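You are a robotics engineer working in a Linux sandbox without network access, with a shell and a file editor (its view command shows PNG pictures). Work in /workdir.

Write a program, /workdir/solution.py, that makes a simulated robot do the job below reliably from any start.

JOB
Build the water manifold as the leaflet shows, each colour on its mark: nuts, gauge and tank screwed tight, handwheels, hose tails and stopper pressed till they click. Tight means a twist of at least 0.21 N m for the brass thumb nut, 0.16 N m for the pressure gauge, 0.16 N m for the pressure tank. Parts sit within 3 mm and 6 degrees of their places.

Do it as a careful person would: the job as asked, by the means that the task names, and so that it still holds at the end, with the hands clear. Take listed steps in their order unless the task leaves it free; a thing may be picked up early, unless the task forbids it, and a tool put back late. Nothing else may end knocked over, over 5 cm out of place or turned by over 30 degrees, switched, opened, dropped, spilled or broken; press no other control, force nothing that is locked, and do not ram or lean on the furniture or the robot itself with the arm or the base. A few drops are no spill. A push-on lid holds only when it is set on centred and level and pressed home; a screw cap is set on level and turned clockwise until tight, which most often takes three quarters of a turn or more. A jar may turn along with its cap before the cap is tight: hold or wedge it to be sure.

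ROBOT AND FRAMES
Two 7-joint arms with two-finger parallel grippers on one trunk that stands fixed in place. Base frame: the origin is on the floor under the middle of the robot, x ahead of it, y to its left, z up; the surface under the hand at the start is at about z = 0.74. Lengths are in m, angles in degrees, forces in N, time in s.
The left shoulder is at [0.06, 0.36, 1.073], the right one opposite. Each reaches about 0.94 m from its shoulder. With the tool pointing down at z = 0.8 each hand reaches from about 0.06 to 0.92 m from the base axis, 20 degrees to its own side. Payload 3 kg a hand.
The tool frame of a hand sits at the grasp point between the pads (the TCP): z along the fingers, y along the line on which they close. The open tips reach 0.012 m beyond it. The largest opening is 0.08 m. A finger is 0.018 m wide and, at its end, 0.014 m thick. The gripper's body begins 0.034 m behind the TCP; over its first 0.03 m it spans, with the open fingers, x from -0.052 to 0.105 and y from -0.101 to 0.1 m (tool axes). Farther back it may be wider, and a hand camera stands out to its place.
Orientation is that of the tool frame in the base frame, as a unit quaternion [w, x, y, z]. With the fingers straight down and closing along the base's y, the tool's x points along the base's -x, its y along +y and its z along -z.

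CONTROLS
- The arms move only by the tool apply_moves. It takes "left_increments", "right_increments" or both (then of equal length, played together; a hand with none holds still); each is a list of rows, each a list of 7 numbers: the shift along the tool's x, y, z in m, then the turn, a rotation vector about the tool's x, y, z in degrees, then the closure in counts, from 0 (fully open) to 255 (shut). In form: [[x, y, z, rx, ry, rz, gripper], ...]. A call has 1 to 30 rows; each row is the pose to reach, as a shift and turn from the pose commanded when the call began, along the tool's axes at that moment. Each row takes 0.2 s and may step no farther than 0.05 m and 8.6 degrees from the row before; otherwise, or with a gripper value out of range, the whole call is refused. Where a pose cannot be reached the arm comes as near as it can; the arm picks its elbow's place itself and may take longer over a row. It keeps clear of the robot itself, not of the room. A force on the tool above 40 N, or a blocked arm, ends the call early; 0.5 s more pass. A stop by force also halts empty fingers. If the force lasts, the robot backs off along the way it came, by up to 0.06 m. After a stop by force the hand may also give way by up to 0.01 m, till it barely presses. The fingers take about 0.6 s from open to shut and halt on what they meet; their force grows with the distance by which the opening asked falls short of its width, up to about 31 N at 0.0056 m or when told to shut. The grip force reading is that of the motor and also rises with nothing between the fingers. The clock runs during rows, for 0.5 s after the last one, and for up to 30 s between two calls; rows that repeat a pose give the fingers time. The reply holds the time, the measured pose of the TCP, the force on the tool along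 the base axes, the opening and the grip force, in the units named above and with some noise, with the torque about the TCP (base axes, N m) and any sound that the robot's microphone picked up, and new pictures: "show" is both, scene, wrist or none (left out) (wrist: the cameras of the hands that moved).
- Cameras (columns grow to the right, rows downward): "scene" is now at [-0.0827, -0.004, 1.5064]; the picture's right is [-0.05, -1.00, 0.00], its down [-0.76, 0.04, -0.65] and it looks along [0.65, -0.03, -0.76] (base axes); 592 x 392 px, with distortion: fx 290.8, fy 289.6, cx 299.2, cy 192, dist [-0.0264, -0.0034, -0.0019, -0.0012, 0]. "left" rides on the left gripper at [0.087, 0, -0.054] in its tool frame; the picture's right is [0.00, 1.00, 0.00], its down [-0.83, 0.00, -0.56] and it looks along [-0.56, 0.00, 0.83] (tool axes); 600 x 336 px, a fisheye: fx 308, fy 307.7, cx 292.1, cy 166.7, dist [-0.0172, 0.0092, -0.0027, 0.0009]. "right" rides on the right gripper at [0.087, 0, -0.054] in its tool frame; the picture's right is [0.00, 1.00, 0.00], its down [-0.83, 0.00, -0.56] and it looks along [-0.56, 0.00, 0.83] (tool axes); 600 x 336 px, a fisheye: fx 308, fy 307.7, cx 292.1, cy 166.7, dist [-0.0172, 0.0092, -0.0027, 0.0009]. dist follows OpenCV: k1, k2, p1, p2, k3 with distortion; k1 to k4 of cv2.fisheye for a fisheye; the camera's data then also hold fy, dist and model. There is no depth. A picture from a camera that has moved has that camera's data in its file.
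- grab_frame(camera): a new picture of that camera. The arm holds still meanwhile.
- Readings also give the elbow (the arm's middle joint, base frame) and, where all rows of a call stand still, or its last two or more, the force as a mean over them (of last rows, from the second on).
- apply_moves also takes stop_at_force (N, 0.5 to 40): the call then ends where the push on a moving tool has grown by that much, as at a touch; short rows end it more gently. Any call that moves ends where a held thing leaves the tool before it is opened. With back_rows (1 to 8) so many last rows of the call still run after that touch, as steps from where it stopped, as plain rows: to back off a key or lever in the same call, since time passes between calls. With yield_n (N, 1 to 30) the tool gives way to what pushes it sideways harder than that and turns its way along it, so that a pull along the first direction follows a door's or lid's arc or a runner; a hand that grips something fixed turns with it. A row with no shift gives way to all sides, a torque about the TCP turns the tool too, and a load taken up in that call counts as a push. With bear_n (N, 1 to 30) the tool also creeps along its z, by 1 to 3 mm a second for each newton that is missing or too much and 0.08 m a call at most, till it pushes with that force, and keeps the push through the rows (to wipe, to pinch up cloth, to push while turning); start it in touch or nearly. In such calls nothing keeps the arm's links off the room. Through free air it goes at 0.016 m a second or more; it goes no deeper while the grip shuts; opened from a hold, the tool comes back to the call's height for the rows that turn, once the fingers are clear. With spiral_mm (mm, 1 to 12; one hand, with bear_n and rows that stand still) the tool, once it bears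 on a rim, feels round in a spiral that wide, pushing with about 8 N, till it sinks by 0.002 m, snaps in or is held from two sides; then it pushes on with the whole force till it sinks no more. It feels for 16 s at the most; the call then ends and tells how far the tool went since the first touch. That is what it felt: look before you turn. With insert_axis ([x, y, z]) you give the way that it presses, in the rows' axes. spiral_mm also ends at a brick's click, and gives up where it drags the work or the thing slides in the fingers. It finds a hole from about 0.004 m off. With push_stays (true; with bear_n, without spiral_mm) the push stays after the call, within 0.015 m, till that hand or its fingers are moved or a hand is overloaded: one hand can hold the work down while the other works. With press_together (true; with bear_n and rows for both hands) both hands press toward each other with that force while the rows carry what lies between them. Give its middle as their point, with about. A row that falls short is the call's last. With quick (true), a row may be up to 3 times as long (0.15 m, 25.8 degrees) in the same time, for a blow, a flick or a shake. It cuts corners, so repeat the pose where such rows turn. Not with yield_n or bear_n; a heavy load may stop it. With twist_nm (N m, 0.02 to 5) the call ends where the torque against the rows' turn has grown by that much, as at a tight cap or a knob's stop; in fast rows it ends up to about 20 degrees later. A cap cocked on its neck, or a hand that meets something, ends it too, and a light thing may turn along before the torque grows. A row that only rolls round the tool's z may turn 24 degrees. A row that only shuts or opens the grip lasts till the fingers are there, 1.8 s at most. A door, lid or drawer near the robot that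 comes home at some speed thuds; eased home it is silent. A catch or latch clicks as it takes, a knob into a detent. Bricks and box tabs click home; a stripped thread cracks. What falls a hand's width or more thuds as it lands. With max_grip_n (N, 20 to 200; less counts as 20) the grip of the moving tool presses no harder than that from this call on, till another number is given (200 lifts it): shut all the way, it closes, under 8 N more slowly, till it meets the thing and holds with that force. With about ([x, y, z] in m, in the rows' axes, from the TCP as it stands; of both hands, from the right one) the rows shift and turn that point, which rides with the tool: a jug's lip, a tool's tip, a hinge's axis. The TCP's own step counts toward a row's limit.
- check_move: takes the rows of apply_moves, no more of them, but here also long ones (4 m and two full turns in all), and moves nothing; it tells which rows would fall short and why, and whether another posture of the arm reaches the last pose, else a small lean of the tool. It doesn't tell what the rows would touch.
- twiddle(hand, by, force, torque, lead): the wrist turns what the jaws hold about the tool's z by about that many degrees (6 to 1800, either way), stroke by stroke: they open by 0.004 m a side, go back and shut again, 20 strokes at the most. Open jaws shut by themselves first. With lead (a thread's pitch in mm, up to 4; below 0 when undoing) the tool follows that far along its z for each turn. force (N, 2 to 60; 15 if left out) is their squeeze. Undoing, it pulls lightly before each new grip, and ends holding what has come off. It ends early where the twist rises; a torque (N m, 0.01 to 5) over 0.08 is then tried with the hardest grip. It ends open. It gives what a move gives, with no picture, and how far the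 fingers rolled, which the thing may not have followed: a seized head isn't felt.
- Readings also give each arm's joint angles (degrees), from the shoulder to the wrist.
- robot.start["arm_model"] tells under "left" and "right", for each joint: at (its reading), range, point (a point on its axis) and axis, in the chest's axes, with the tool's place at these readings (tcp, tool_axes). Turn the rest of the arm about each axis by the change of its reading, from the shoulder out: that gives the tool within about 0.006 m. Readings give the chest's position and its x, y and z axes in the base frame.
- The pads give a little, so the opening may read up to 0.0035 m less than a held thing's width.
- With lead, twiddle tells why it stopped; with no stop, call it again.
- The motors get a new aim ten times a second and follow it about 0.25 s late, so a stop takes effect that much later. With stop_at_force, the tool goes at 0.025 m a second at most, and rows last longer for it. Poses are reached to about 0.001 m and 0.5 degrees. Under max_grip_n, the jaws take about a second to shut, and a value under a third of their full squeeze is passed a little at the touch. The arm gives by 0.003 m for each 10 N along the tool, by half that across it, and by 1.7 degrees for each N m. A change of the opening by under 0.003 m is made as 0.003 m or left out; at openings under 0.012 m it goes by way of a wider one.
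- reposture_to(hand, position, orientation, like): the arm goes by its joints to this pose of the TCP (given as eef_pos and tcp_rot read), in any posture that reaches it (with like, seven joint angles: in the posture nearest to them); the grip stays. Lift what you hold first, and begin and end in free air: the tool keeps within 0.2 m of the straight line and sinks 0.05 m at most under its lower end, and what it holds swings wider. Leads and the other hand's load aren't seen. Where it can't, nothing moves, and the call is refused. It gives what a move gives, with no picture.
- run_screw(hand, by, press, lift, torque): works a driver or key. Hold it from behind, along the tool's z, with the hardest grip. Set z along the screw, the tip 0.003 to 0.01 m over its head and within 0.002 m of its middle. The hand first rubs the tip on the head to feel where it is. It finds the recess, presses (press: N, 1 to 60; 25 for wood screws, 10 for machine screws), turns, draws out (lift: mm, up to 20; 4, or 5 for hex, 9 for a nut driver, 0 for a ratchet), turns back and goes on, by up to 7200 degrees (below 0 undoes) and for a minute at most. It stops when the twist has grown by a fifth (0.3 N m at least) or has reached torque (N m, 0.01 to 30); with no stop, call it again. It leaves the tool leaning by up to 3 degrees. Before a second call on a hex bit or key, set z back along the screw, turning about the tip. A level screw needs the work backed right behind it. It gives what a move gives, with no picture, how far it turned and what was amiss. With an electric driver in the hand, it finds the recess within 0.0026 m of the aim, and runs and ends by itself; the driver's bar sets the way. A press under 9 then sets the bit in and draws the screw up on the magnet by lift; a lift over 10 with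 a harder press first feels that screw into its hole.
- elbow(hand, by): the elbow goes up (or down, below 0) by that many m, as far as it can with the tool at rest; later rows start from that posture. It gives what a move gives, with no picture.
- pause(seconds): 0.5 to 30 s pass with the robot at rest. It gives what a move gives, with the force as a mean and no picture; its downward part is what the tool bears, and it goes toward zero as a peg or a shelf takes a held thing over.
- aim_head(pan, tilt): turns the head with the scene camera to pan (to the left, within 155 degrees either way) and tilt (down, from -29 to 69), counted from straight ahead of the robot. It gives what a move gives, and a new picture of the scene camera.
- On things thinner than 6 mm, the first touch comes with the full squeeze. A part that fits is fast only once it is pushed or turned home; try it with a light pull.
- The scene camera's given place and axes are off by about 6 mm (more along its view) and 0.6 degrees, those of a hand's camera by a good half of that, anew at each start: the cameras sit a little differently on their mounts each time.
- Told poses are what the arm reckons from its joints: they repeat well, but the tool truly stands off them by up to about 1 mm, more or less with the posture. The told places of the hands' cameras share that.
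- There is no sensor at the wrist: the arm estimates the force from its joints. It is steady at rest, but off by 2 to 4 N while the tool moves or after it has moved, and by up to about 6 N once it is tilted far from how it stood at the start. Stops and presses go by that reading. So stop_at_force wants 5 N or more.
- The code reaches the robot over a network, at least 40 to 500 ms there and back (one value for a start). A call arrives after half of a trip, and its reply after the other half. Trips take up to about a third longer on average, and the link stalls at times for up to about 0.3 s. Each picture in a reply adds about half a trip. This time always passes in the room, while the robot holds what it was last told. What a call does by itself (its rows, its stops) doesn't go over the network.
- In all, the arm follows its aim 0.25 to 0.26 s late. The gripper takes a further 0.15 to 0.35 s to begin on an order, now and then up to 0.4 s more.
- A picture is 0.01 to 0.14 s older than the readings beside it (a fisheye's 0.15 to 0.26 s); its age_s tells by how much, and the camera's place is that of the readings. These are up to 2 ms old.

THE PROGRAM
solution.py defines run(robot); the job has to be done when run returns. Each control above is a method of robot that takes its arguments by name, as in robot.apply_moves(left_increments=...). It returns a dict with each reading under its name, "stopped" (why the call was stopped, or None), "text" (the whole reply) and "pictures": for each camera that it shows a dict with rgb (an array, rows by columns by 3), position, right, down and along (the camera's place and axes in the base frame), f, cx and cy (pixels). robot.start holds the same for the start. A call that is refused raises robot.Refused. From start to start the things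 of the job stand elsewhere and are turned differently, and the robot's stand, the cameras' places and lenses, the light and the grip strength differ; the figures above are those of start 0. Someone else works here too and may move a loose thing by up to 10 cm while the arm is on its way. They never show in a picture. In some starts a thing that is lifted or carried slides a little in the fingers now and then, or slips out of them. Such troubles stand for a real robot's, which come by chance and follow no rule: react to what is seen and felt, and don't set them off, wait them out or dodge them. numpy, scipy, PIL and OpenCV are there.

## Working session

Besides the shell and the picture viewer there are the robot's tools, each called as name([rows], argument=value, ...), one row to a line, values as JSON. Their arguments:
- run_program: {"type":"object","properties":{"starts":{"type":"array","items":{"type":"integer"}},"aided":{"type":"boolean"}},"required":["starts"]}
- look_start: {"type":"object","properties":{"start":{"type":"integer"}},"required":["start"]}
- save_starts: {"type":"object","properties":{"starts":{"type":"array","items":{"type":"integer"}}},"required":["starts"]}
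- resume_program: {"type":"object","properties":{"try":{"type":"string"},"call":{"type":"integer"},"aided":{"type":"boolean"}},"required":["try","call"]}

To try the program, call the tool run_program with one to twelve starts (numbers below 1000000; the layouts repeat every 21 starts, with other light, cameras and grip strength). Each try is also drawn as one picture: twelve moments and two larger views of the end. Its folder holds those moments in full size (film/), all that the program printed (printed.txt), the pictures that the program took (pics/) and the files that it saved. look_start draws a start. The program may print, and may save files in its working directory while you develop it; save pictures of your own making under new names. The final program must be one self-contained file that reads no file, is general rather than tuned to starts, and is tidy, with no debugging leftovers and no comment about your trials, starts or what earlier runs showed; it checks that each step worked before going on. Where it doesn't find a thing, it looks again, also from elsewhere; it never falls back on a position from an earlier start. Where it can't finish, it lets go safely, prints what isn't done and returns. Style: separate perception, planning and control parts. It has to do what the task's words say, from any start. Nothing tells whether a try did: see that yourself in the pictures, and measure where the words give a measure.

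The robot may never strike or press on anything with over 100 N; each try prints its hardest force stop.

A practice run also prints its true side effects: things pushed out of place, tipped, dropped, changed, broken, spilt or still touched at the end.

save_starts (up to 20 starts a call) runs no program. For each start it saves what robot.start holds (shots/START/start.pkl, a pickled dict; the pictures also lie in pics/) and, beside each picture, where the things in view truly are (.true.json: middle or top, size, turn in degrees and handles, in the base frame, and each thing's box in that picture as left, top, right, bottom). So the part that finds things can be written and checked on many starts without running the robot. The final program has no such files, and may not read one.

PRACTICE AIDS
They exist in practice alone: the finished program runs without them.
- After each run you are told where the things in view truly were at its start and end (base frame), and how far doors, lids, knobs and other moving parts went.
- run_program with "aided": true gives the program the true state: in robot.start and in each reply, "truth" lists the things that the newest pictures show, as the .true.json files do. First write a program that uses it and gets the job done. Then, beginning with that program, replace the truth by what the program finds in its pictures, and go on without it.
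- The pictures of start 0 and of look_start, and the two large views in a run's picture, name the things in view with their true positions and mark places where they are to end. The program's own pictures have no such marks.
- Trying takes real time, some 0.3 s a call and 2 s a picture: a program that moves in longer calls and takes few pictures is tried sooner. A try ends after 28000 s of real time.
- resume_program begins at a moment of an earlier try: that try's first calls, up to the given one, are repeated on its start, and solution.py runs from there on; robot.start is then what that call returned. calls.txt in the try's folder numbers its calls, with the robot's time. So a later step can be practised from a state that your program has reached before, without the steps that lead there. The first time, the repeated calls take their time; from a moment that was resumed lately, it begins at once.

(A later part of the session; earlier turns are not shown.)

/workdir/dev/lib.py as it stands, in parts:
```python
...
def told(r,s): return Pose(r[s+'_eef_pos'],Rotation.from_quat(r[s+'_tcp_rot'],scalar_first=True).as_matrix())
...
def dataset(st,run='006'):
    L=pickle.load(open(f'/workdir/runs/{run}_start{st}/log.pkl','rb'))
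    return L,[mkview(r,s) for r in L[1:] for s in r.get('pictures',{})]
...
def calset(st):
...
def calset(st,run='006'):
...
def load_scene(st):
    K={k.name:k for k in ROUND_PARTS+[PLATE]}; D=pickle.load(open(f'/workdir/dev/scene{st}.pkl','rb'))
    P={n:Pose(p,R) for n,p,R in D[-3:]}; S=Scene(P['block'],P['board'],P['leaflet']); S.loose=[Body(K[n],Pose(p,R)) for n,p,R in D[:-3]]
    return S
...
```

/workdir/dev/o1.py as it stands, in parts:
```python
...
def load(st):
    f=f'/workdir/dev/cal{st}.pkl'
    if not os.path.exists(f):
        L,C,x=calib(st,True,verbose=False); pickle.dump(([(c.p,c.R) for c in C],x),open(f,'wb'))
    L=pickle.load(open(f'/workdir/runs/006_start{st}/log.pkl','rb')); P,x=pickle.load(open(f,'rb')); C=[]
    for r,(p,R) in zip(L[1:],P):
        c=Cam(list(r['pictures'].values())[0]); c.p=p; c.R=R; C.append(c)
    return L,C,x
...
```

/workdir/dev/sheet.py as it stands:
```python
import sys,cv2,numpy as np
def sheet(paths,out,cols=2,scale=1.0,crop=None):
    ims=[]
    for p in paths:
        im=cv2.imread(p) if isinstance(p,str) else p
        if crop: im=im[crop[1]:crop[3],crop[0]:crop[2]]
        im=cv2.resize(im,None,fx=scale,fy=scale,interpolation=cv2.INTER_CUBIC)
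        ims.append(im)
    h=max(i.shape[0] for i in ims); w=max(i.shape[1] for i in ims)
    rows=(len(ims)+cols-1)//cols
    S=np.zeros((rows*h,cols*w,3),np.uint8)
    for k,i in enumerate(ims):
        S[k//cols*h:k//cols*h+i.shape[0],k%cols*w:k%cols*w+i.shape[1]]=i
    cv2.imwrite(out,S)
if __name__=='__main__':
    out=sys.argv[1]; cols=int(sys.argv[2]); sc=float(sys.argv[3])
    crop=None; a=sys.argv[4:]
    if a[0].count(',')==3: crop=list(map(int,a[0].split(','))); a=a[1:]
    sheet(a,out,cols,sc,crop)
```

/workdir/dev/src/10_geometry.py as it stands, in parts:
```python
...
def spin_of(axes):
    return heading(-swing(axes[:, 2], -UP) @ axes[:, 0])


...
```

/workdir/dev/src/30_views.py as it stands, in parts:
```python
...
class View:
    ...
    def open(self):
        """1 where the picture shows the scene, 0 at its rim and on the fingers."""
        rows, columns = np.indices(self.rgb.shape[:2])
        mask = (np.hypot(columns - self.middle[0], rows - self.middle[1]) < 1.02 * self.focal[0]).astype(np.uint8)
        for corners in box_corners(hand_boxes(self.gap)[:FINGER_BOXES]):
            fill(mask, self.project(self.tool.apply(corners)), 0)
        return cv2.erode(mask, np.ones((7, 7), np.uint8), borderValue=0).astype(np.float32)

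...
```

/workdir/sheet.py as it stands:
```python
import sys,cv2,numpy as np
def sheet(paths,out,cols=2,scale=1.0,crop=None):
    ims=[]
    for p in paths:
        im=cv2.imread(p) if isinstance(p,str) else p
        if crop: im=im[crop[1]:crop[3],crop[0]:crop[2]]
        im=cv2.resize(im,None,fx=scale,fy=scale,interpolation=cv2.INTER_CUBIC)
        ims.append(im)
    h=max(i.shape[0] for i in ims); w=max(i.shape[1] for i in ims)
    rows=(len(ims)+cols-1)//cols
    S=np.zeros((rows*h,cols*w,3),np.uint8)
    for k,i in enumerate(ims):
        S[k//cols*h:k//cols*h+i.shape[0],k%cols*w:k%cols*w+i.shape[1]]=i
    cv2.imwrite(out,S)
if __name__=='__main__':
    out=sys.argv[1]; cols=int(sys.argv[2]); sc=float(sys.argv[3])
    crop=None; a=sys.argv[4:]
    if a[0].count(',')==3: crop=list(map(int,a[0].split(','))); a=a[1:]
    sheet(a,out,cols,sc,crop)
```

```bash
cd /workdir && grep -n -A14 "def see" dev/base.py; python3 - <<'E'
exec(open('/workdir/dev/lib.py').read())
for st in range(20):
    S=pickle.load(open(f'/workdir/shots/{st}/start.pkl','rb')); print(st,S['left_eef_pos'],S['right_eef_pos'],round(spin_of(told(S,'left').R)),round(spin_of(told(S,'right').R)),S['chest position'],end=' | ' if st%2==0 else '\n')
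print(S['arm_model']['right']['range'])
L,V=dataset(6)
for r in L[1:10]: print(r['right_eef_pos'],round(spin_of(told(r,'right').R)),told(r,'right').z,r['right_joint angles'],r['time_s'])
E
```

```text
81:    def see(s,t,yaw,d,tilt=0,tag='',roll=0):
82-        R=rot(rot([0,0,1],yaw)@[1,0,0],roll)@down(yaw,tilt); cp=np.array(t)-d*(R@CAM_R[:,2]); return s.look(cp-R@CAM_P,R,tag)
83-    def cam_to(s,cp,target,yaw=0):
84-        a=unit(np.array(target)-cp); right=rot([0,0,1],yaw)@np.array([0,1.,0]); right=unit(right-a*(a@right)); dn=np.cross(a,right)
85-        R=np.c_[right,dn,a]@CAM_R.T
86-        return np.array(cp)-R@CAM_P,R
87-
88-LOG=[]
89-def dump(): pickle.dump(LOG,open('log.pkl','wb'))
90-def truth(robot,name):
91-    return [t for t in robot.start['truth'] if name in t['name']]
92-
93-def say(*a):
94-    with open('log.txt','a') as f: print(*a,file=f)
0 [0.5077, 0.3157, 1.0881] [0.5393, -0.1522, 1.048] 0 0 [0.0002, 0.0001, 1.0731] | 1 [0.5533, 0.3917, 1.0505] [0.4076, -0.0483, 1.0899] 0 0 [0.0001, 0.0001, 1.0729]
2 [0.4492, 0.3117, 1.0926] [0.5341, -0.0981, 1.071] 0 0 [-0.0, 0.0002, 1.0728] | 3 [0.4646, 0.3093, 1.0319] [0.6374, -0.1825, 1.0408] 0 0 [0.0001, -0.0001, 1.0729]
4 [0.4967, 0.1635, 1.0346] [0.5251, -0.3614, 1.1111] 0 0 [0.0001, 0.0001, 1.073] | 5 [0.47, 0.331, 1.0321] [0.6535, -0.1219, 1.0774] 0 0 [-0.0, -0.0001, 1.073]
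6 [0.5448, 0.1881, 1.1133] [0.6143, -0.2598, 1.0632] 0 0 [-0.0001, 0.0001, 1.073] | 7 [0.5825, 0.3207, 1.0554] [0.5508, -0.1669, 1.0889] 0 0 [-0.0001, 0.0001, 1.0728]
8 [0.5608, 0.404, 1.0242] [0.4056, -0.0634, 1.113] 0 0 [-0.0001, 0.0001, 1.0729] | 9 [0.6384, 0.1503, 1.105] [0.5668, -0.2927, 1.0949] 0 0 [-0.0001, 0.0001, 1.073]
10 [0.4352, 0.3325, 1.0655] [0.5301, -0.1645, 1.0784] 0 0 [0.0, -0.0001, 1.0729] | 11 [0.5632, 0.1998, 1.0101] [0.4728, -0.2287, 1.0317] 0 0 [0.0001, 0.0002, 1.0731]
12 [0.474, 0.2479, 1.0953] [0.4809, -0.0652, 1.0074] 0 0 [0.0001, -0.0, 1.073] | 13 [0.653, 0.2316, 1.0271] [0.6214, -0.2889, 1.0096] 0 0 [0.0001, 0.0001, 1.073]
14 [0.5438, 0.3373, 1.1001] [0.5702, -0.161, 1.1028] 0 0 [-0.0, -0.0001, 1.0728] | 15 [0.5059, 0.1834, 1.0206] [0.4826, -0.2956, 1.0942] 0 0 [0.0001, -0.0, 1.0731]
16 [0.4924, 0.3027, 1.0423] [0.664, -0.1055, 1.0808] 0 0 [-0.0001, -0.0002, 1.073] | 17 [0.503, 0.4417, 1.0431] [0.626, -0.1322, 1.0792] 0 0 [-0.0002, 0.0001, 1.0729]
18 [0.5588, 0.2082, 1.0346] [0.6105, -0.3243, 1.1101] 0 0 [0.0, -0.0001, 1.0732] | 19 [0.5239, 0.2365, 1.0843] [0.5312, -0.2523, 1.1079] 0 0 [-0.0001, 0.0001, 1.0731]
[[-164.0, 164.0], [-99.0, 99.0], [-164.0, 164.0], [6.0, 174.0], [-164.0, 164.0], [-33.0, 179.0], [-209.0, 119.0]]
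[0.5434, -0.0857, 0.9773] 0 [ 0.  0. -1.] [16.1, 8.0, 13.7, 123.4, -2.5, 48.9, 31.3] 4.7
[0.6141, -0.1642, 0.9612] 80 [-0. -0. -1.] [3.9, 14.6, 16.3, 117.1, -5.5, 49.1, -56.5] 8.2
[0.6172, -0.108, 0.9875] -80 [-0.03  0.17 -0.98] [20.0, 14.9, 2.2, 112.4, 11.9, 51.2, 95.0] 13.8
[0.6453, -0.126, 0.9315] 0 [-0.42  0.   -0.91] [11.1, 37.9, 10.8, 82.4, 2.2, 83.7, 20.5] 17.3
[0.505, -0.1358, 0.9407] 0 [-0.42 -0.   -0.91] [10.6, 14.4, 13.3, 118.1, 7.1, 71.0, 20.7] 19.5
[0.535, -0.4061, 0.9416] 0 [-0.42  0.   -0.91] [-4.9, 11.9, 0.1, 120.6, -2.1, 72.4, -3.5] 22.2
[0.625, -0.4055, 0.9373] 0 [-0.18  0.   -0.98] [-4.8, 17.6, 0.4, 113.9, -0.9, 58.5, -3.6] 24.2
[0.7115, -0.4061, 0.9439] 0 [ 0. -0. -1.] [-4.6, 25.7, 0.7, 102.3, -0.4, 51.9, -3.6] 26.2
[0.722, -0.1662, 0.9442] 0 [ 0. -0. -1.] [12.0, 32.0, 5.2, 92.1, -3.4, 55.9, 18.5] 28.9
```

```bash
cd /workdir; ls; ls dev dev/src; wc -l dev/src/*.py; cat dev/src/00_head.py dev/src/10_geometry.py
```

```text
dev
pics
runs
sheet.py
shots
solution.py
start0
v
dev:
ba.py
ba2.py
base.py
c1.py
cache_006_0.pkl
cache_006_1.pkl
cache_006_10.pkl
cache_006_13.pkl
cache_006_15.pkl
cache_006_16.pkl
cache_006_3.pkl
cache_006_4.pkl
cache_006_5.pkl
cache_006_6.pkl
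cache_006_7.pkl
cache_006_9.pkl
cache_007_10.pkl
cache_007_13.pkl
cache_007_15.pkl
cal0.pkl
cal1.pkl
cal10.pkl
cal13.pkl
cal15.pkl
cal16.pkl
cal3.pkl
cal4.pkl
cal5.pkl
cal6.pkl
cal7.pkl
cal7_10.pkl
cal7_13.pkl
cal7_15.pkl
cal9.pkl
e1.py
e2.py
lib.py
m1.py
m2.py
m3.py
mk.sh
o1.py
scene0.pkl
scene1.pkl
scene10.pkl
scene13.pkl
scene15.pkl
scene16.pkl
scene3.pkl
scene4.pkl
scene5.pkl
scene6.pkl
scene7.pkl
scene9.pkl
sheet.py
src
t_cal.py
t_col.py
t_col2.py
t_det.py
t_ik.py
t_leaf.py
t_shape.py
x1.py
x2.py
x3.py
x4.py
x5.py

dev/src:
00_head.py
10_geometry.py
20_shapes.py
30_views.py
40_scene.py
   18 dev/src/00_head.py
  146 dev/src/10_geometry.py
  199 dev/src/20_shapes.py
  337 dev/src/30_views.py
  225 dev/src/40_scene.py
  925 total
"""Builds the water manifold with two arms and their wrist cameras.

The file has five parts: geometry, the shapes of the kit, perception, planning and control.
Lengths are in metres and angles in degrees unless a name says otherwise.
"""
import itertools
from dataclasses import dataclass, field, replace
from functools import cached_property

import cv2
import numpy as np
from scipy.ndimage import map_coordinates
from scipy.optimize import least_squares
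from scipy.spatial.transform import Rotation
from scipy.special import expit

MM = 0.001
SIDES = ("left", "right")


# ======================================================================================
# Geometry
# ======================================================================================

AHEAD, LEFT, UP = np.eye(3)


def norm(vectors):
    return np.linalg.norm(vectors, axis=-1)


def unit(vectors):
    vectors = np.asarray(vectors, float)
    return vectors / (norm(vectors)[..., None] + 1e-12)


def wrap(degrees):
    return (degrees + 180) % 360 - 180


def angle_between(a, b):
    return np.degrees(np.arccos(np.clip(np.dot(unit(a), unit(b)), -1, 1)))


def heading(vector):
    return np.degrees(np.arctan2(vector[..., 1], vector[..., 0]))


def spun(rotation_vector):
    return Rotation.from_rotvec(rotation_vector).as_matrix()


def turn(axis, degrees):
    return spun(unit(axis) * np.radians(degrees))


def swing(a, b):
    """The shortest rotation that takes direction a to direction b."""
    axis = np.cross(a, b)
    if norm(axis) < 1e-9:
        axis = np.cross(a, LEFT if abs(a[1]) < 0.9 else AHEAD)
    return turn(axis, angle_between(a, b))


def axes_from(z, y):
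    """Axes with the given z, and a y as near to the given one as can be."""
    z = unit(z)
    x = unit(np.cross(y, z))
    return np.column_stack([x, np.cross(z, x), z])


def tool_axes(spin=0.0, pointing=-UP):
    """Axes of a tool that points down, is spun about the vertical and then swung to `pointing`."""
    return swing(-UP, pointing) @ turn(UP, spin) @ np.diag([-1.0, 1, -1])


def spin_of(axes):
    return heading(-swing(axes[:, 2], -UP) @ axes[:, 0])


class Pose:
    """A position p and axes R (as columns)."""

    def __init__(self, p=(0, 0, 0), R=np.eye(3)):
        self.p, self.R = np.array(p, float), np.array(R, float)
        self.x, self.y, self.z = self.R.T

    def __matmul__(self, other):
        return Pose(self.p + self.R @ other.p, self.R @ other.R)

    def inverse(self):
        return Pose(-self.p @ self.R, self.R.T)

    def apply(self, points):
        return np.asarray(points) @ self.R.T + self.p

    def local(self, points):
        return (np.asarray(points) - self.p) @ self.R

    def shifted(self, vector):
        return Pose(self.p + vector, self.R)

    def turned(self, rotation, about=None):
        about = self.p if about is None else about
        return Pose(about + rotation @ (self.p - about), rotation @ self.R)


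def flat_pose(position, yaw):
    return Pose(position, turn(UP, yaw))


class Chain:
    """Kinematics of one arm, from the model that the robot gives."""

    LIMIT_MARGINS = np.radians([5, 5, 5, 23, 12, 6, 18])

    def __init__(self, model, chest):
        self.rest = np.radians(model["at"])
        self.limits = np.radians(model["range"])
        self.points = chest.apply(model["point"])
        self.axes = unit(np.array(model["axis"]) @ chest.R.T)
        self.tool = chest @ Pose(model["tcp"], np.transpose(model["tool_axes"]))
        self.shoulder = self.points[0]

    def forward(self, joints):
        """Tool position, tool axes, joint axes and joint points for rows of joint angles (rad)."""
        R, t = np.tile(np.eye(3), (len(joints), 1, 1)), np.zeros((len(joints), 3))
        axes, points = [], []
        for axis, point, change in zip(self.axes, self.points, (joints - self.rest).T):
            axes.append(R @ axis)
            points.append(R @ point + t)
            Q = spun(axes[-1] * change[:, None])
            R, t = Q @ R, np.einsum("nij,nj->ni", Q, t - points[-1]) + points[-1]
        return R @ self.tool.p + t, R @ self.tool.R, np.stack(axes, 1), np.stack(points, 1)

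    def solve(self, poses):
        """Elbow-up joint angles for each pose, and whether they lie safely within the limits."""
        goal_p, goal_R = np.array([pose.p for pose in poses]), np.array([pose.R for pose in poses])
        joints, free = np.tile(self.rest, (len(poses), 1)), [0, 1, 3, 4, 5]
        joints[:, 2] = 0
        joints[:, 0] = self.axes[0, 2] * np.radians(heading(goal_p - 0.2 * goal_R[..., 2] - self.shoulder))
        for _ in range(14):
            p, R, axes, points = self.forward(joints)
            miss = np.hstack([goal_p - p, 0.2 * (goal_R[..., 2] - R[..., 2])])
            J = np.concatenate([np.cross(axes, p[:, None] - points), 0.2 * np.cross(axes, R[:, None, :, 2])], 2)[:, free]
            step = np.linalg.solve(J @ J.transpose(0, 2, 1) + 2e-4 * np.eye(5), J @ miss[..., None])[..., 0]
            joints[:, free] += step / np.maximum(1, 2 * np.abs(step).max(1, keepdims=True))
        roll = np.arctan2((np.cross(R[..., 0], goal_R[..., 0]) * axes[:, 6]).sum(1), (R[..., 0] * goal_R[..., 0]).sum(1))
        middle = self.limits[6].mean()
        joints[:, 6] = middle + np.radians(wrap(np.degrees(joints[:, 6] + roll - middle)))
        inside = (joints > self.limits[:, 0] + self.LIMIT_MARGINS) & (joints < self.limits[:, 1] - self.LIMIT_MARGINS)
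        return joints, inside.all(1) & (norm(miss) < 3 * MM)

    def spin_change(self, start, goal):
        """The tool's spin between two postures, the way round that the wrist's range allows."""
        _, R, axes, _ = self.forward(np.array([start, goal]))
        senses = np.array([axes[0, 0, 2], -axes[0, 6] @ R[0, :, 2]])
        rough = np.degrees(senses @ (goal - start)[[0, 6]])
        return rough + wrap(spin_of(R[1]) - spin_of(R[0]) - rough)

    def deflection(self, joints, offsets):
        """How far small offsets of the joints carry the tool from its told pose."""
        _, _, axes, points = self.forward(joints[None])
        return Pose(offsets @ np.cross(points[0], axes[0]), spun(offsets @ axes[0]))
```

```bash
cd /workdir; cat dev/src/20_shapes.py
```

```text
# ======================================================================================
# Shapes of the kit, the bench and the hand (tables in mm)
# ======================================================================================

RED, BLUE, BRASS, BLACK, PALE, GREY, WOOD, BENCH, HOLE = range(9)


@dataclass
class Solid:
    """A convex piece of one colour: the points that span it, and points all over its surface."""
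    colour: int
    corners: np.ndarray
    skin: np.ndarray

    @cached_property
    def bounds(self):
        return self.corners.min(0), self.corners.max(0)


def circle(radius, height, count):
    angles = np.arange(count) * 2 * np.pi / count
    return np.column_stack([radius * np.cos(angles), radius * np.sin(angles), np.full(count, height)])


def lathe(colour, *profile, at=(0, 0)):
    """A turned piece from (height, radius) pairs."""
    edge = np.array([(profile[0][0], 0), *profile, (profile[-1][0], 0)], float)
    stations = np.vstack([np.linspace(a, b, int(norm(b - a) / 4) + 1, endpoint=False) for a, b in zip(edge, edge[1:])])
    skin = np.vstack([circle(radius, height, int(1.6 * radius) + 1) for height, radius in stations])
    corners = np.vstack([circle(radius, height, 32) for height, radius in profile])
    return Solid(colour, (corners + [*at, 0]) * MM, (skin + [*at, 0]) * MM)


def cuboid(colour, *spans, spacing=5):
    grid = np.array(list(itertools.product(*(np.linspace(a, b, int((b - a) / spacing) + 2) for a, b in spans))))
    outside = ((grid == grid.min(0)) | (grid == grid.max(0))).any(1)
    return Solid(colour, np.array(list(itertools.product(*spans))) * MM, grid[outside] * MM)


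@dataclass(eq=False)
class Kind:
    """One sort of part. Its z runs along its axis, from the foot that goes on or into the block."""
    name: str
    solids: list
    count: int = 1
    rests: tuple = (0,)        # the tilts at which it rests on a level top
    leans: tuple = ()          # tilts at which it may lean on something
    top_grips: tuple = ()      # (height of the TCP, width) for a hand that comes along the axis
    side_grips: tuple = ()     # (height, width) for a hand that comes from the side
    touch: float = 0.0         # height of its foot over the block where it can first meet something
    entered: float = 0.0       # height of its foot once it is on or in, before it is pressed or screwed
    seated: float = 0.0        # height of its foot in the end
    clicks: bool = False
    turns: float = 0.0
    torque: float = 0.0

    @cached_property
    def skin(self):
        return np.vstack([solid.skin for solid in self.solids])

    @cached_property
    def length(self):
        return self.skin[:, 2].max()

    @cached_property
    def middle(self):
        return (self.skin.min(0) + self.skin.max(0)) / 2

    @cached_property
    def radius(self):
        return norm(self.skin - self.middle).max()

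    @cached_property
    def colours(self):
        return sorted({solid.colour for solid in self.solids})

    @cached_property
    def installed(self):
        """What shows of it above the block."""
        solids = [solid for solid in self.solids if solid.bounds[1][2] > 1 * MM - self.seated]
        return replace(self, solids=solids)


@dataclass(eq=False)
class Body:
    kind: Kind
    pose: Pose

    @property
    def centre(self):
        return self.pose.apply(self.kind.middle)

    @property
    def tilt(self):
        return angle_between(self.pose.z, UP)

    @cached_property
    def skin(self):
        return self.pose.apply(self.kind.skin)


def cartridge(name, colour):
    return Kind(f"{name} cartridge", [
        lathe(BRASS, (0, 9.5), (2, 11.3), (24, 11.3)), lathe(colour, (24, 14.9), (31.5, 14.9)),
        lathe(BRASS, (31.5, 5.7), (51, 5.7)), lathe(BRASS, (51, 4), (60.5, 4))],
        count=2, rests=(0, 81), leans=(60, 100), top_grips=((45, 12),), side_grips=((12, 22.6), (9, 22.6)),
        entered=-24 * MM, seated=-24 * MM)


def hose_tail(name, colour, count):
    return Kind(f"{name} hose tail", [
        lathe(colour, (0, 4.5), (1.5, 5.8), (24.3, 5.8)), lathe(colour, (24.3, 10.2), (37.8, 10.2)),
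        lathe(colour, (37.8, 4.7), (62, 4.7)), *(lathe(colour, (foot, 5.9), (foot + 7, 4.8)) for foot in (41, 48, 55))],
        count=count, rests=(0, 90, 180), leans=(70, 110), top_grips=((51, 11.5), (55, 11.5)), side_grips=((12, 12), (24, 21), (6, 12)),
        entered=-22.7 * MM, seated=-24 * MM, clicks=True)


def handwheel(name, colour):
    return Kind(f"{name} handwheel", [
        lathe(colour, (0, 15.2), (3, 16.7), (12, 16.7), (14.5, 15.1)), lathe(PALE, (14.5, 6.7), (15, 6.7))],
        count=2, rests=(0, 180), leans=(35, 90, 145), top_grips=((14, 33), (17, 33)), side_grips=((7.5, 33),),
        touch=37 * MM, entered=29.3 * MM, seated=28 * MM, clicks=True)


THREAD = lathe(BRASS, (0, 4.7), (1, 5.7), (12, 5.7))
CARTRIDGES = {RED: cartridge("red", RED), BLUE: cartridge("blue", BLUE)}
HANDWHEELS = {RED: handwheel("red", RED), BLUE: handwheel("blue", BLUE)}
STOPPER = Kind("blanking stopper", [lathe(BLACK, (0, 4.3), (2, 5.8), (24.3, 5.8)), lathe(BLACK, (24.3, 10.3), (37.7, 10.3))],
               rests=(0, 79, 180), leans=(100,), top_grips=((38, 21), (41, 21)), side_grips=((11, 12), (6, 12), (18, 21)),
               entered=-22.7 * MM, seated=-24 * MM, clicks=True)
TAILS = {RED: hose_tail("red", RED, 1), BLUE: hose_tail("blue", BLUE, 2), BLACK: STOPPER}
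NUT = Kind("thumb nut", [lathe(BLACK, (0, 3), (0.1, 3)), lathe(BRASS, (0.1, 7), (6.2, 7)),
                         lathe(BRASS, (6.2, 14.3), (15.3, 14.3)), lathe(BLACK, (15.3, 3), (15.4, 3))],
           count=2, rests=(0, 180), leans=(35, 90, 145), top_grips=((15, 29), (18, 29)), side_grips=((10, 29),),
           touch=30 * MM, entered=19.3 * MM, seated=13 * MM, turns=6.0, torque=0.21)
GAUGE = Kind("pressure gauge", [THREAD, lathe(BRASS, (12, 8.4), (31.4, 8.4)), lathe(BLACK, (31.4, 20.6), (49.5, 20.6)),
                                lathe(PALE, (49.5, 19.2), (50, 19.2))],
             rests=(0, 65, 90, 180), top_grips=((42, 42), (47, 42)), side_grips=((16, 17), (13, 17)),
             entered=-2.5 * MM, seated=-8 * MM, turns=3.5, torque=0.16)
TANK = Kind("pressure tank", [
    THREAD, lathe(BRASS, (12, 9), (32, 9)), lathe(BLACK, (101, 3.8), (111.6, 3.8)),
    lathe(BRASS, (32, 11), (36, 19), (40, 23.6), (44, 25.1), (89, 25.1), (93, 23.6), (97, 19), (101, 11))],
    rests=(0, 90), leans=(75,), top_grips=((85, 50), (88, 50)), side_grips=((54, 50), (50, 50), (60, 50)),
    entered=-2.5 * MM, seated=-8 * MM, turns=3.5, torque=0.16)
ROUND_PARTS = [*CARTRIDGES.values(), *TAILS.values(), *HANDWHEELS.values(), NUT, GAUGE, TANK]

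PORT_XS, END_X, VALVE_ROW, TAIL_ROW = (-78, -26, 26, 78), 134, -30, 30
VALVE_MARKS, TAIL_MARKS = (BLUE, BLUE, RED, RED), (BLUE, BLUE, RED, BLACK)
PLATE = Kind("keeper plate", [cuboid(GREY, (-149, 149), (-16, 16), (0, 5)),
                              *(lathe(HOLE, (5, 8), (5.1, 8), at=(x, 0)) for x in PORT_XS),
                              *(lathe(HOLE, (5, 4), (5.1, 4), at=(x, 0)) for x in (-END_X, END_X))],
             touch=37 * MM, entered=8 * MM, seated=8 * MM)


def mark(colour, radius, x, y):
    return lathe(colour, (0, radius), (0.1, radius), at=(x, y))


# The block's origin lies on its top, amid the coloured marks.
MARKS = Kind("marks", [*(mark(colour, 17.5, x, VALVE_ROW) for x, colour in zip(PORT_XS, VALVE_MARKS)),
                       *(mark(colour, 13, x, TAIL_ROW) for x, colour in zip(PORT_XS, TAIL_MARKS)),
                       *(mark(BRASS, 10.4, x, TAIL_ROW) for x in (-END_X, END_X))])
BLOCK = Kind("block", [
    cuboid(WOOD, (-173, 173), (-72, 68), (-50, -38)), cuboid(PALE, (-158, 158), (-60, 56), (-38, 0)),
    cuboid(BLUE, (-184, -158), (-7, 7), (-27, -13)), cuboid(RED, (158, 184), (-7, 7), (-27, -13)), *MARKS.solids,
    *(lathe(BRASS, (0, 7), (8, 7), at=(x, VALVE_ROW)) for x in (-END_X, END_X)),
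    *(lathe(GREY, (8, 3), (30, 3), at=(x, VALVE_ROW)) for x in (-END_X, END_X))])
BLOCK_HEIGHT, BOARD_HEIGHT, BENCH_HEIGHT = 50 * MM, 9 * MM, 0.74

# The board's origin lies amid its top; it carries ring holders and two cradles for the plate.
BOARD = Kind("board", [cuboid(WOOD, (-420, 420), (-165, 165), (-0.1, 0), spacing=1000)])
HOLDERS = Kind("holders", [
    *(lathe(WOOD, (0, radius), (height, radius), at=(side * x, y)) for side in (-1, 1) for x, y, radius, height in (
        (250, -125, 12, 12), (325, -125, 12, 12), (250, 20, 17.5, 8), (325, 20, 17.5, 8), (270, 115, 18, 12))),
    *(cuboid(WOOD, (x - 5, x + 5), (-137, -93), (0, 10)) for x in (-104, 104))])

# The leaflet's origin lies amid its lower edge, with y up the sheet.
LEAFLET = Kind("leaflet", [cuboid(GREY, (-210, 210), (0, 300), (-1, 0), spacing=9)])
LEAFLET_SLOPE = 62


def hand_boxes(gap):
    """The hand as boxes in the tool frame: the fingers, then palm, housing, camera, stalk and wrist."""
    h = gap / 2 / MM
    finger = [((-9, 9), (h, h + 14), (-34, 12)), ((-10, 10), (h, h + 19), (-34, -6)), ((-11, 11), (h, h + 26), (-34, -16))]
    mirrored = [(x, (-y[1], -y[0]), z) for x, y, z in finger]
    body = [((-18, 18), (-101, 101), (-60, -34)), ((-23, 23), (-102, 102), (-100, -60)), ((-27, 27), (-70, 70), (-100, -40)),
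            ((-53, -25), (-20, 20), (-82, -38)), ((70, 118), (-20, 20), (-85, -41)), ((25, 75), (-12, 12), (-100, -60)),
            ((-60, 60), (-60, 60), (-290, -100))]
    return np.array(finger + mirrored + body) * MM


FINGER_BOXES = 6


def box_corners(boxes):
    return np.array([list(itertools.product(*box)) for box in boxes])
```

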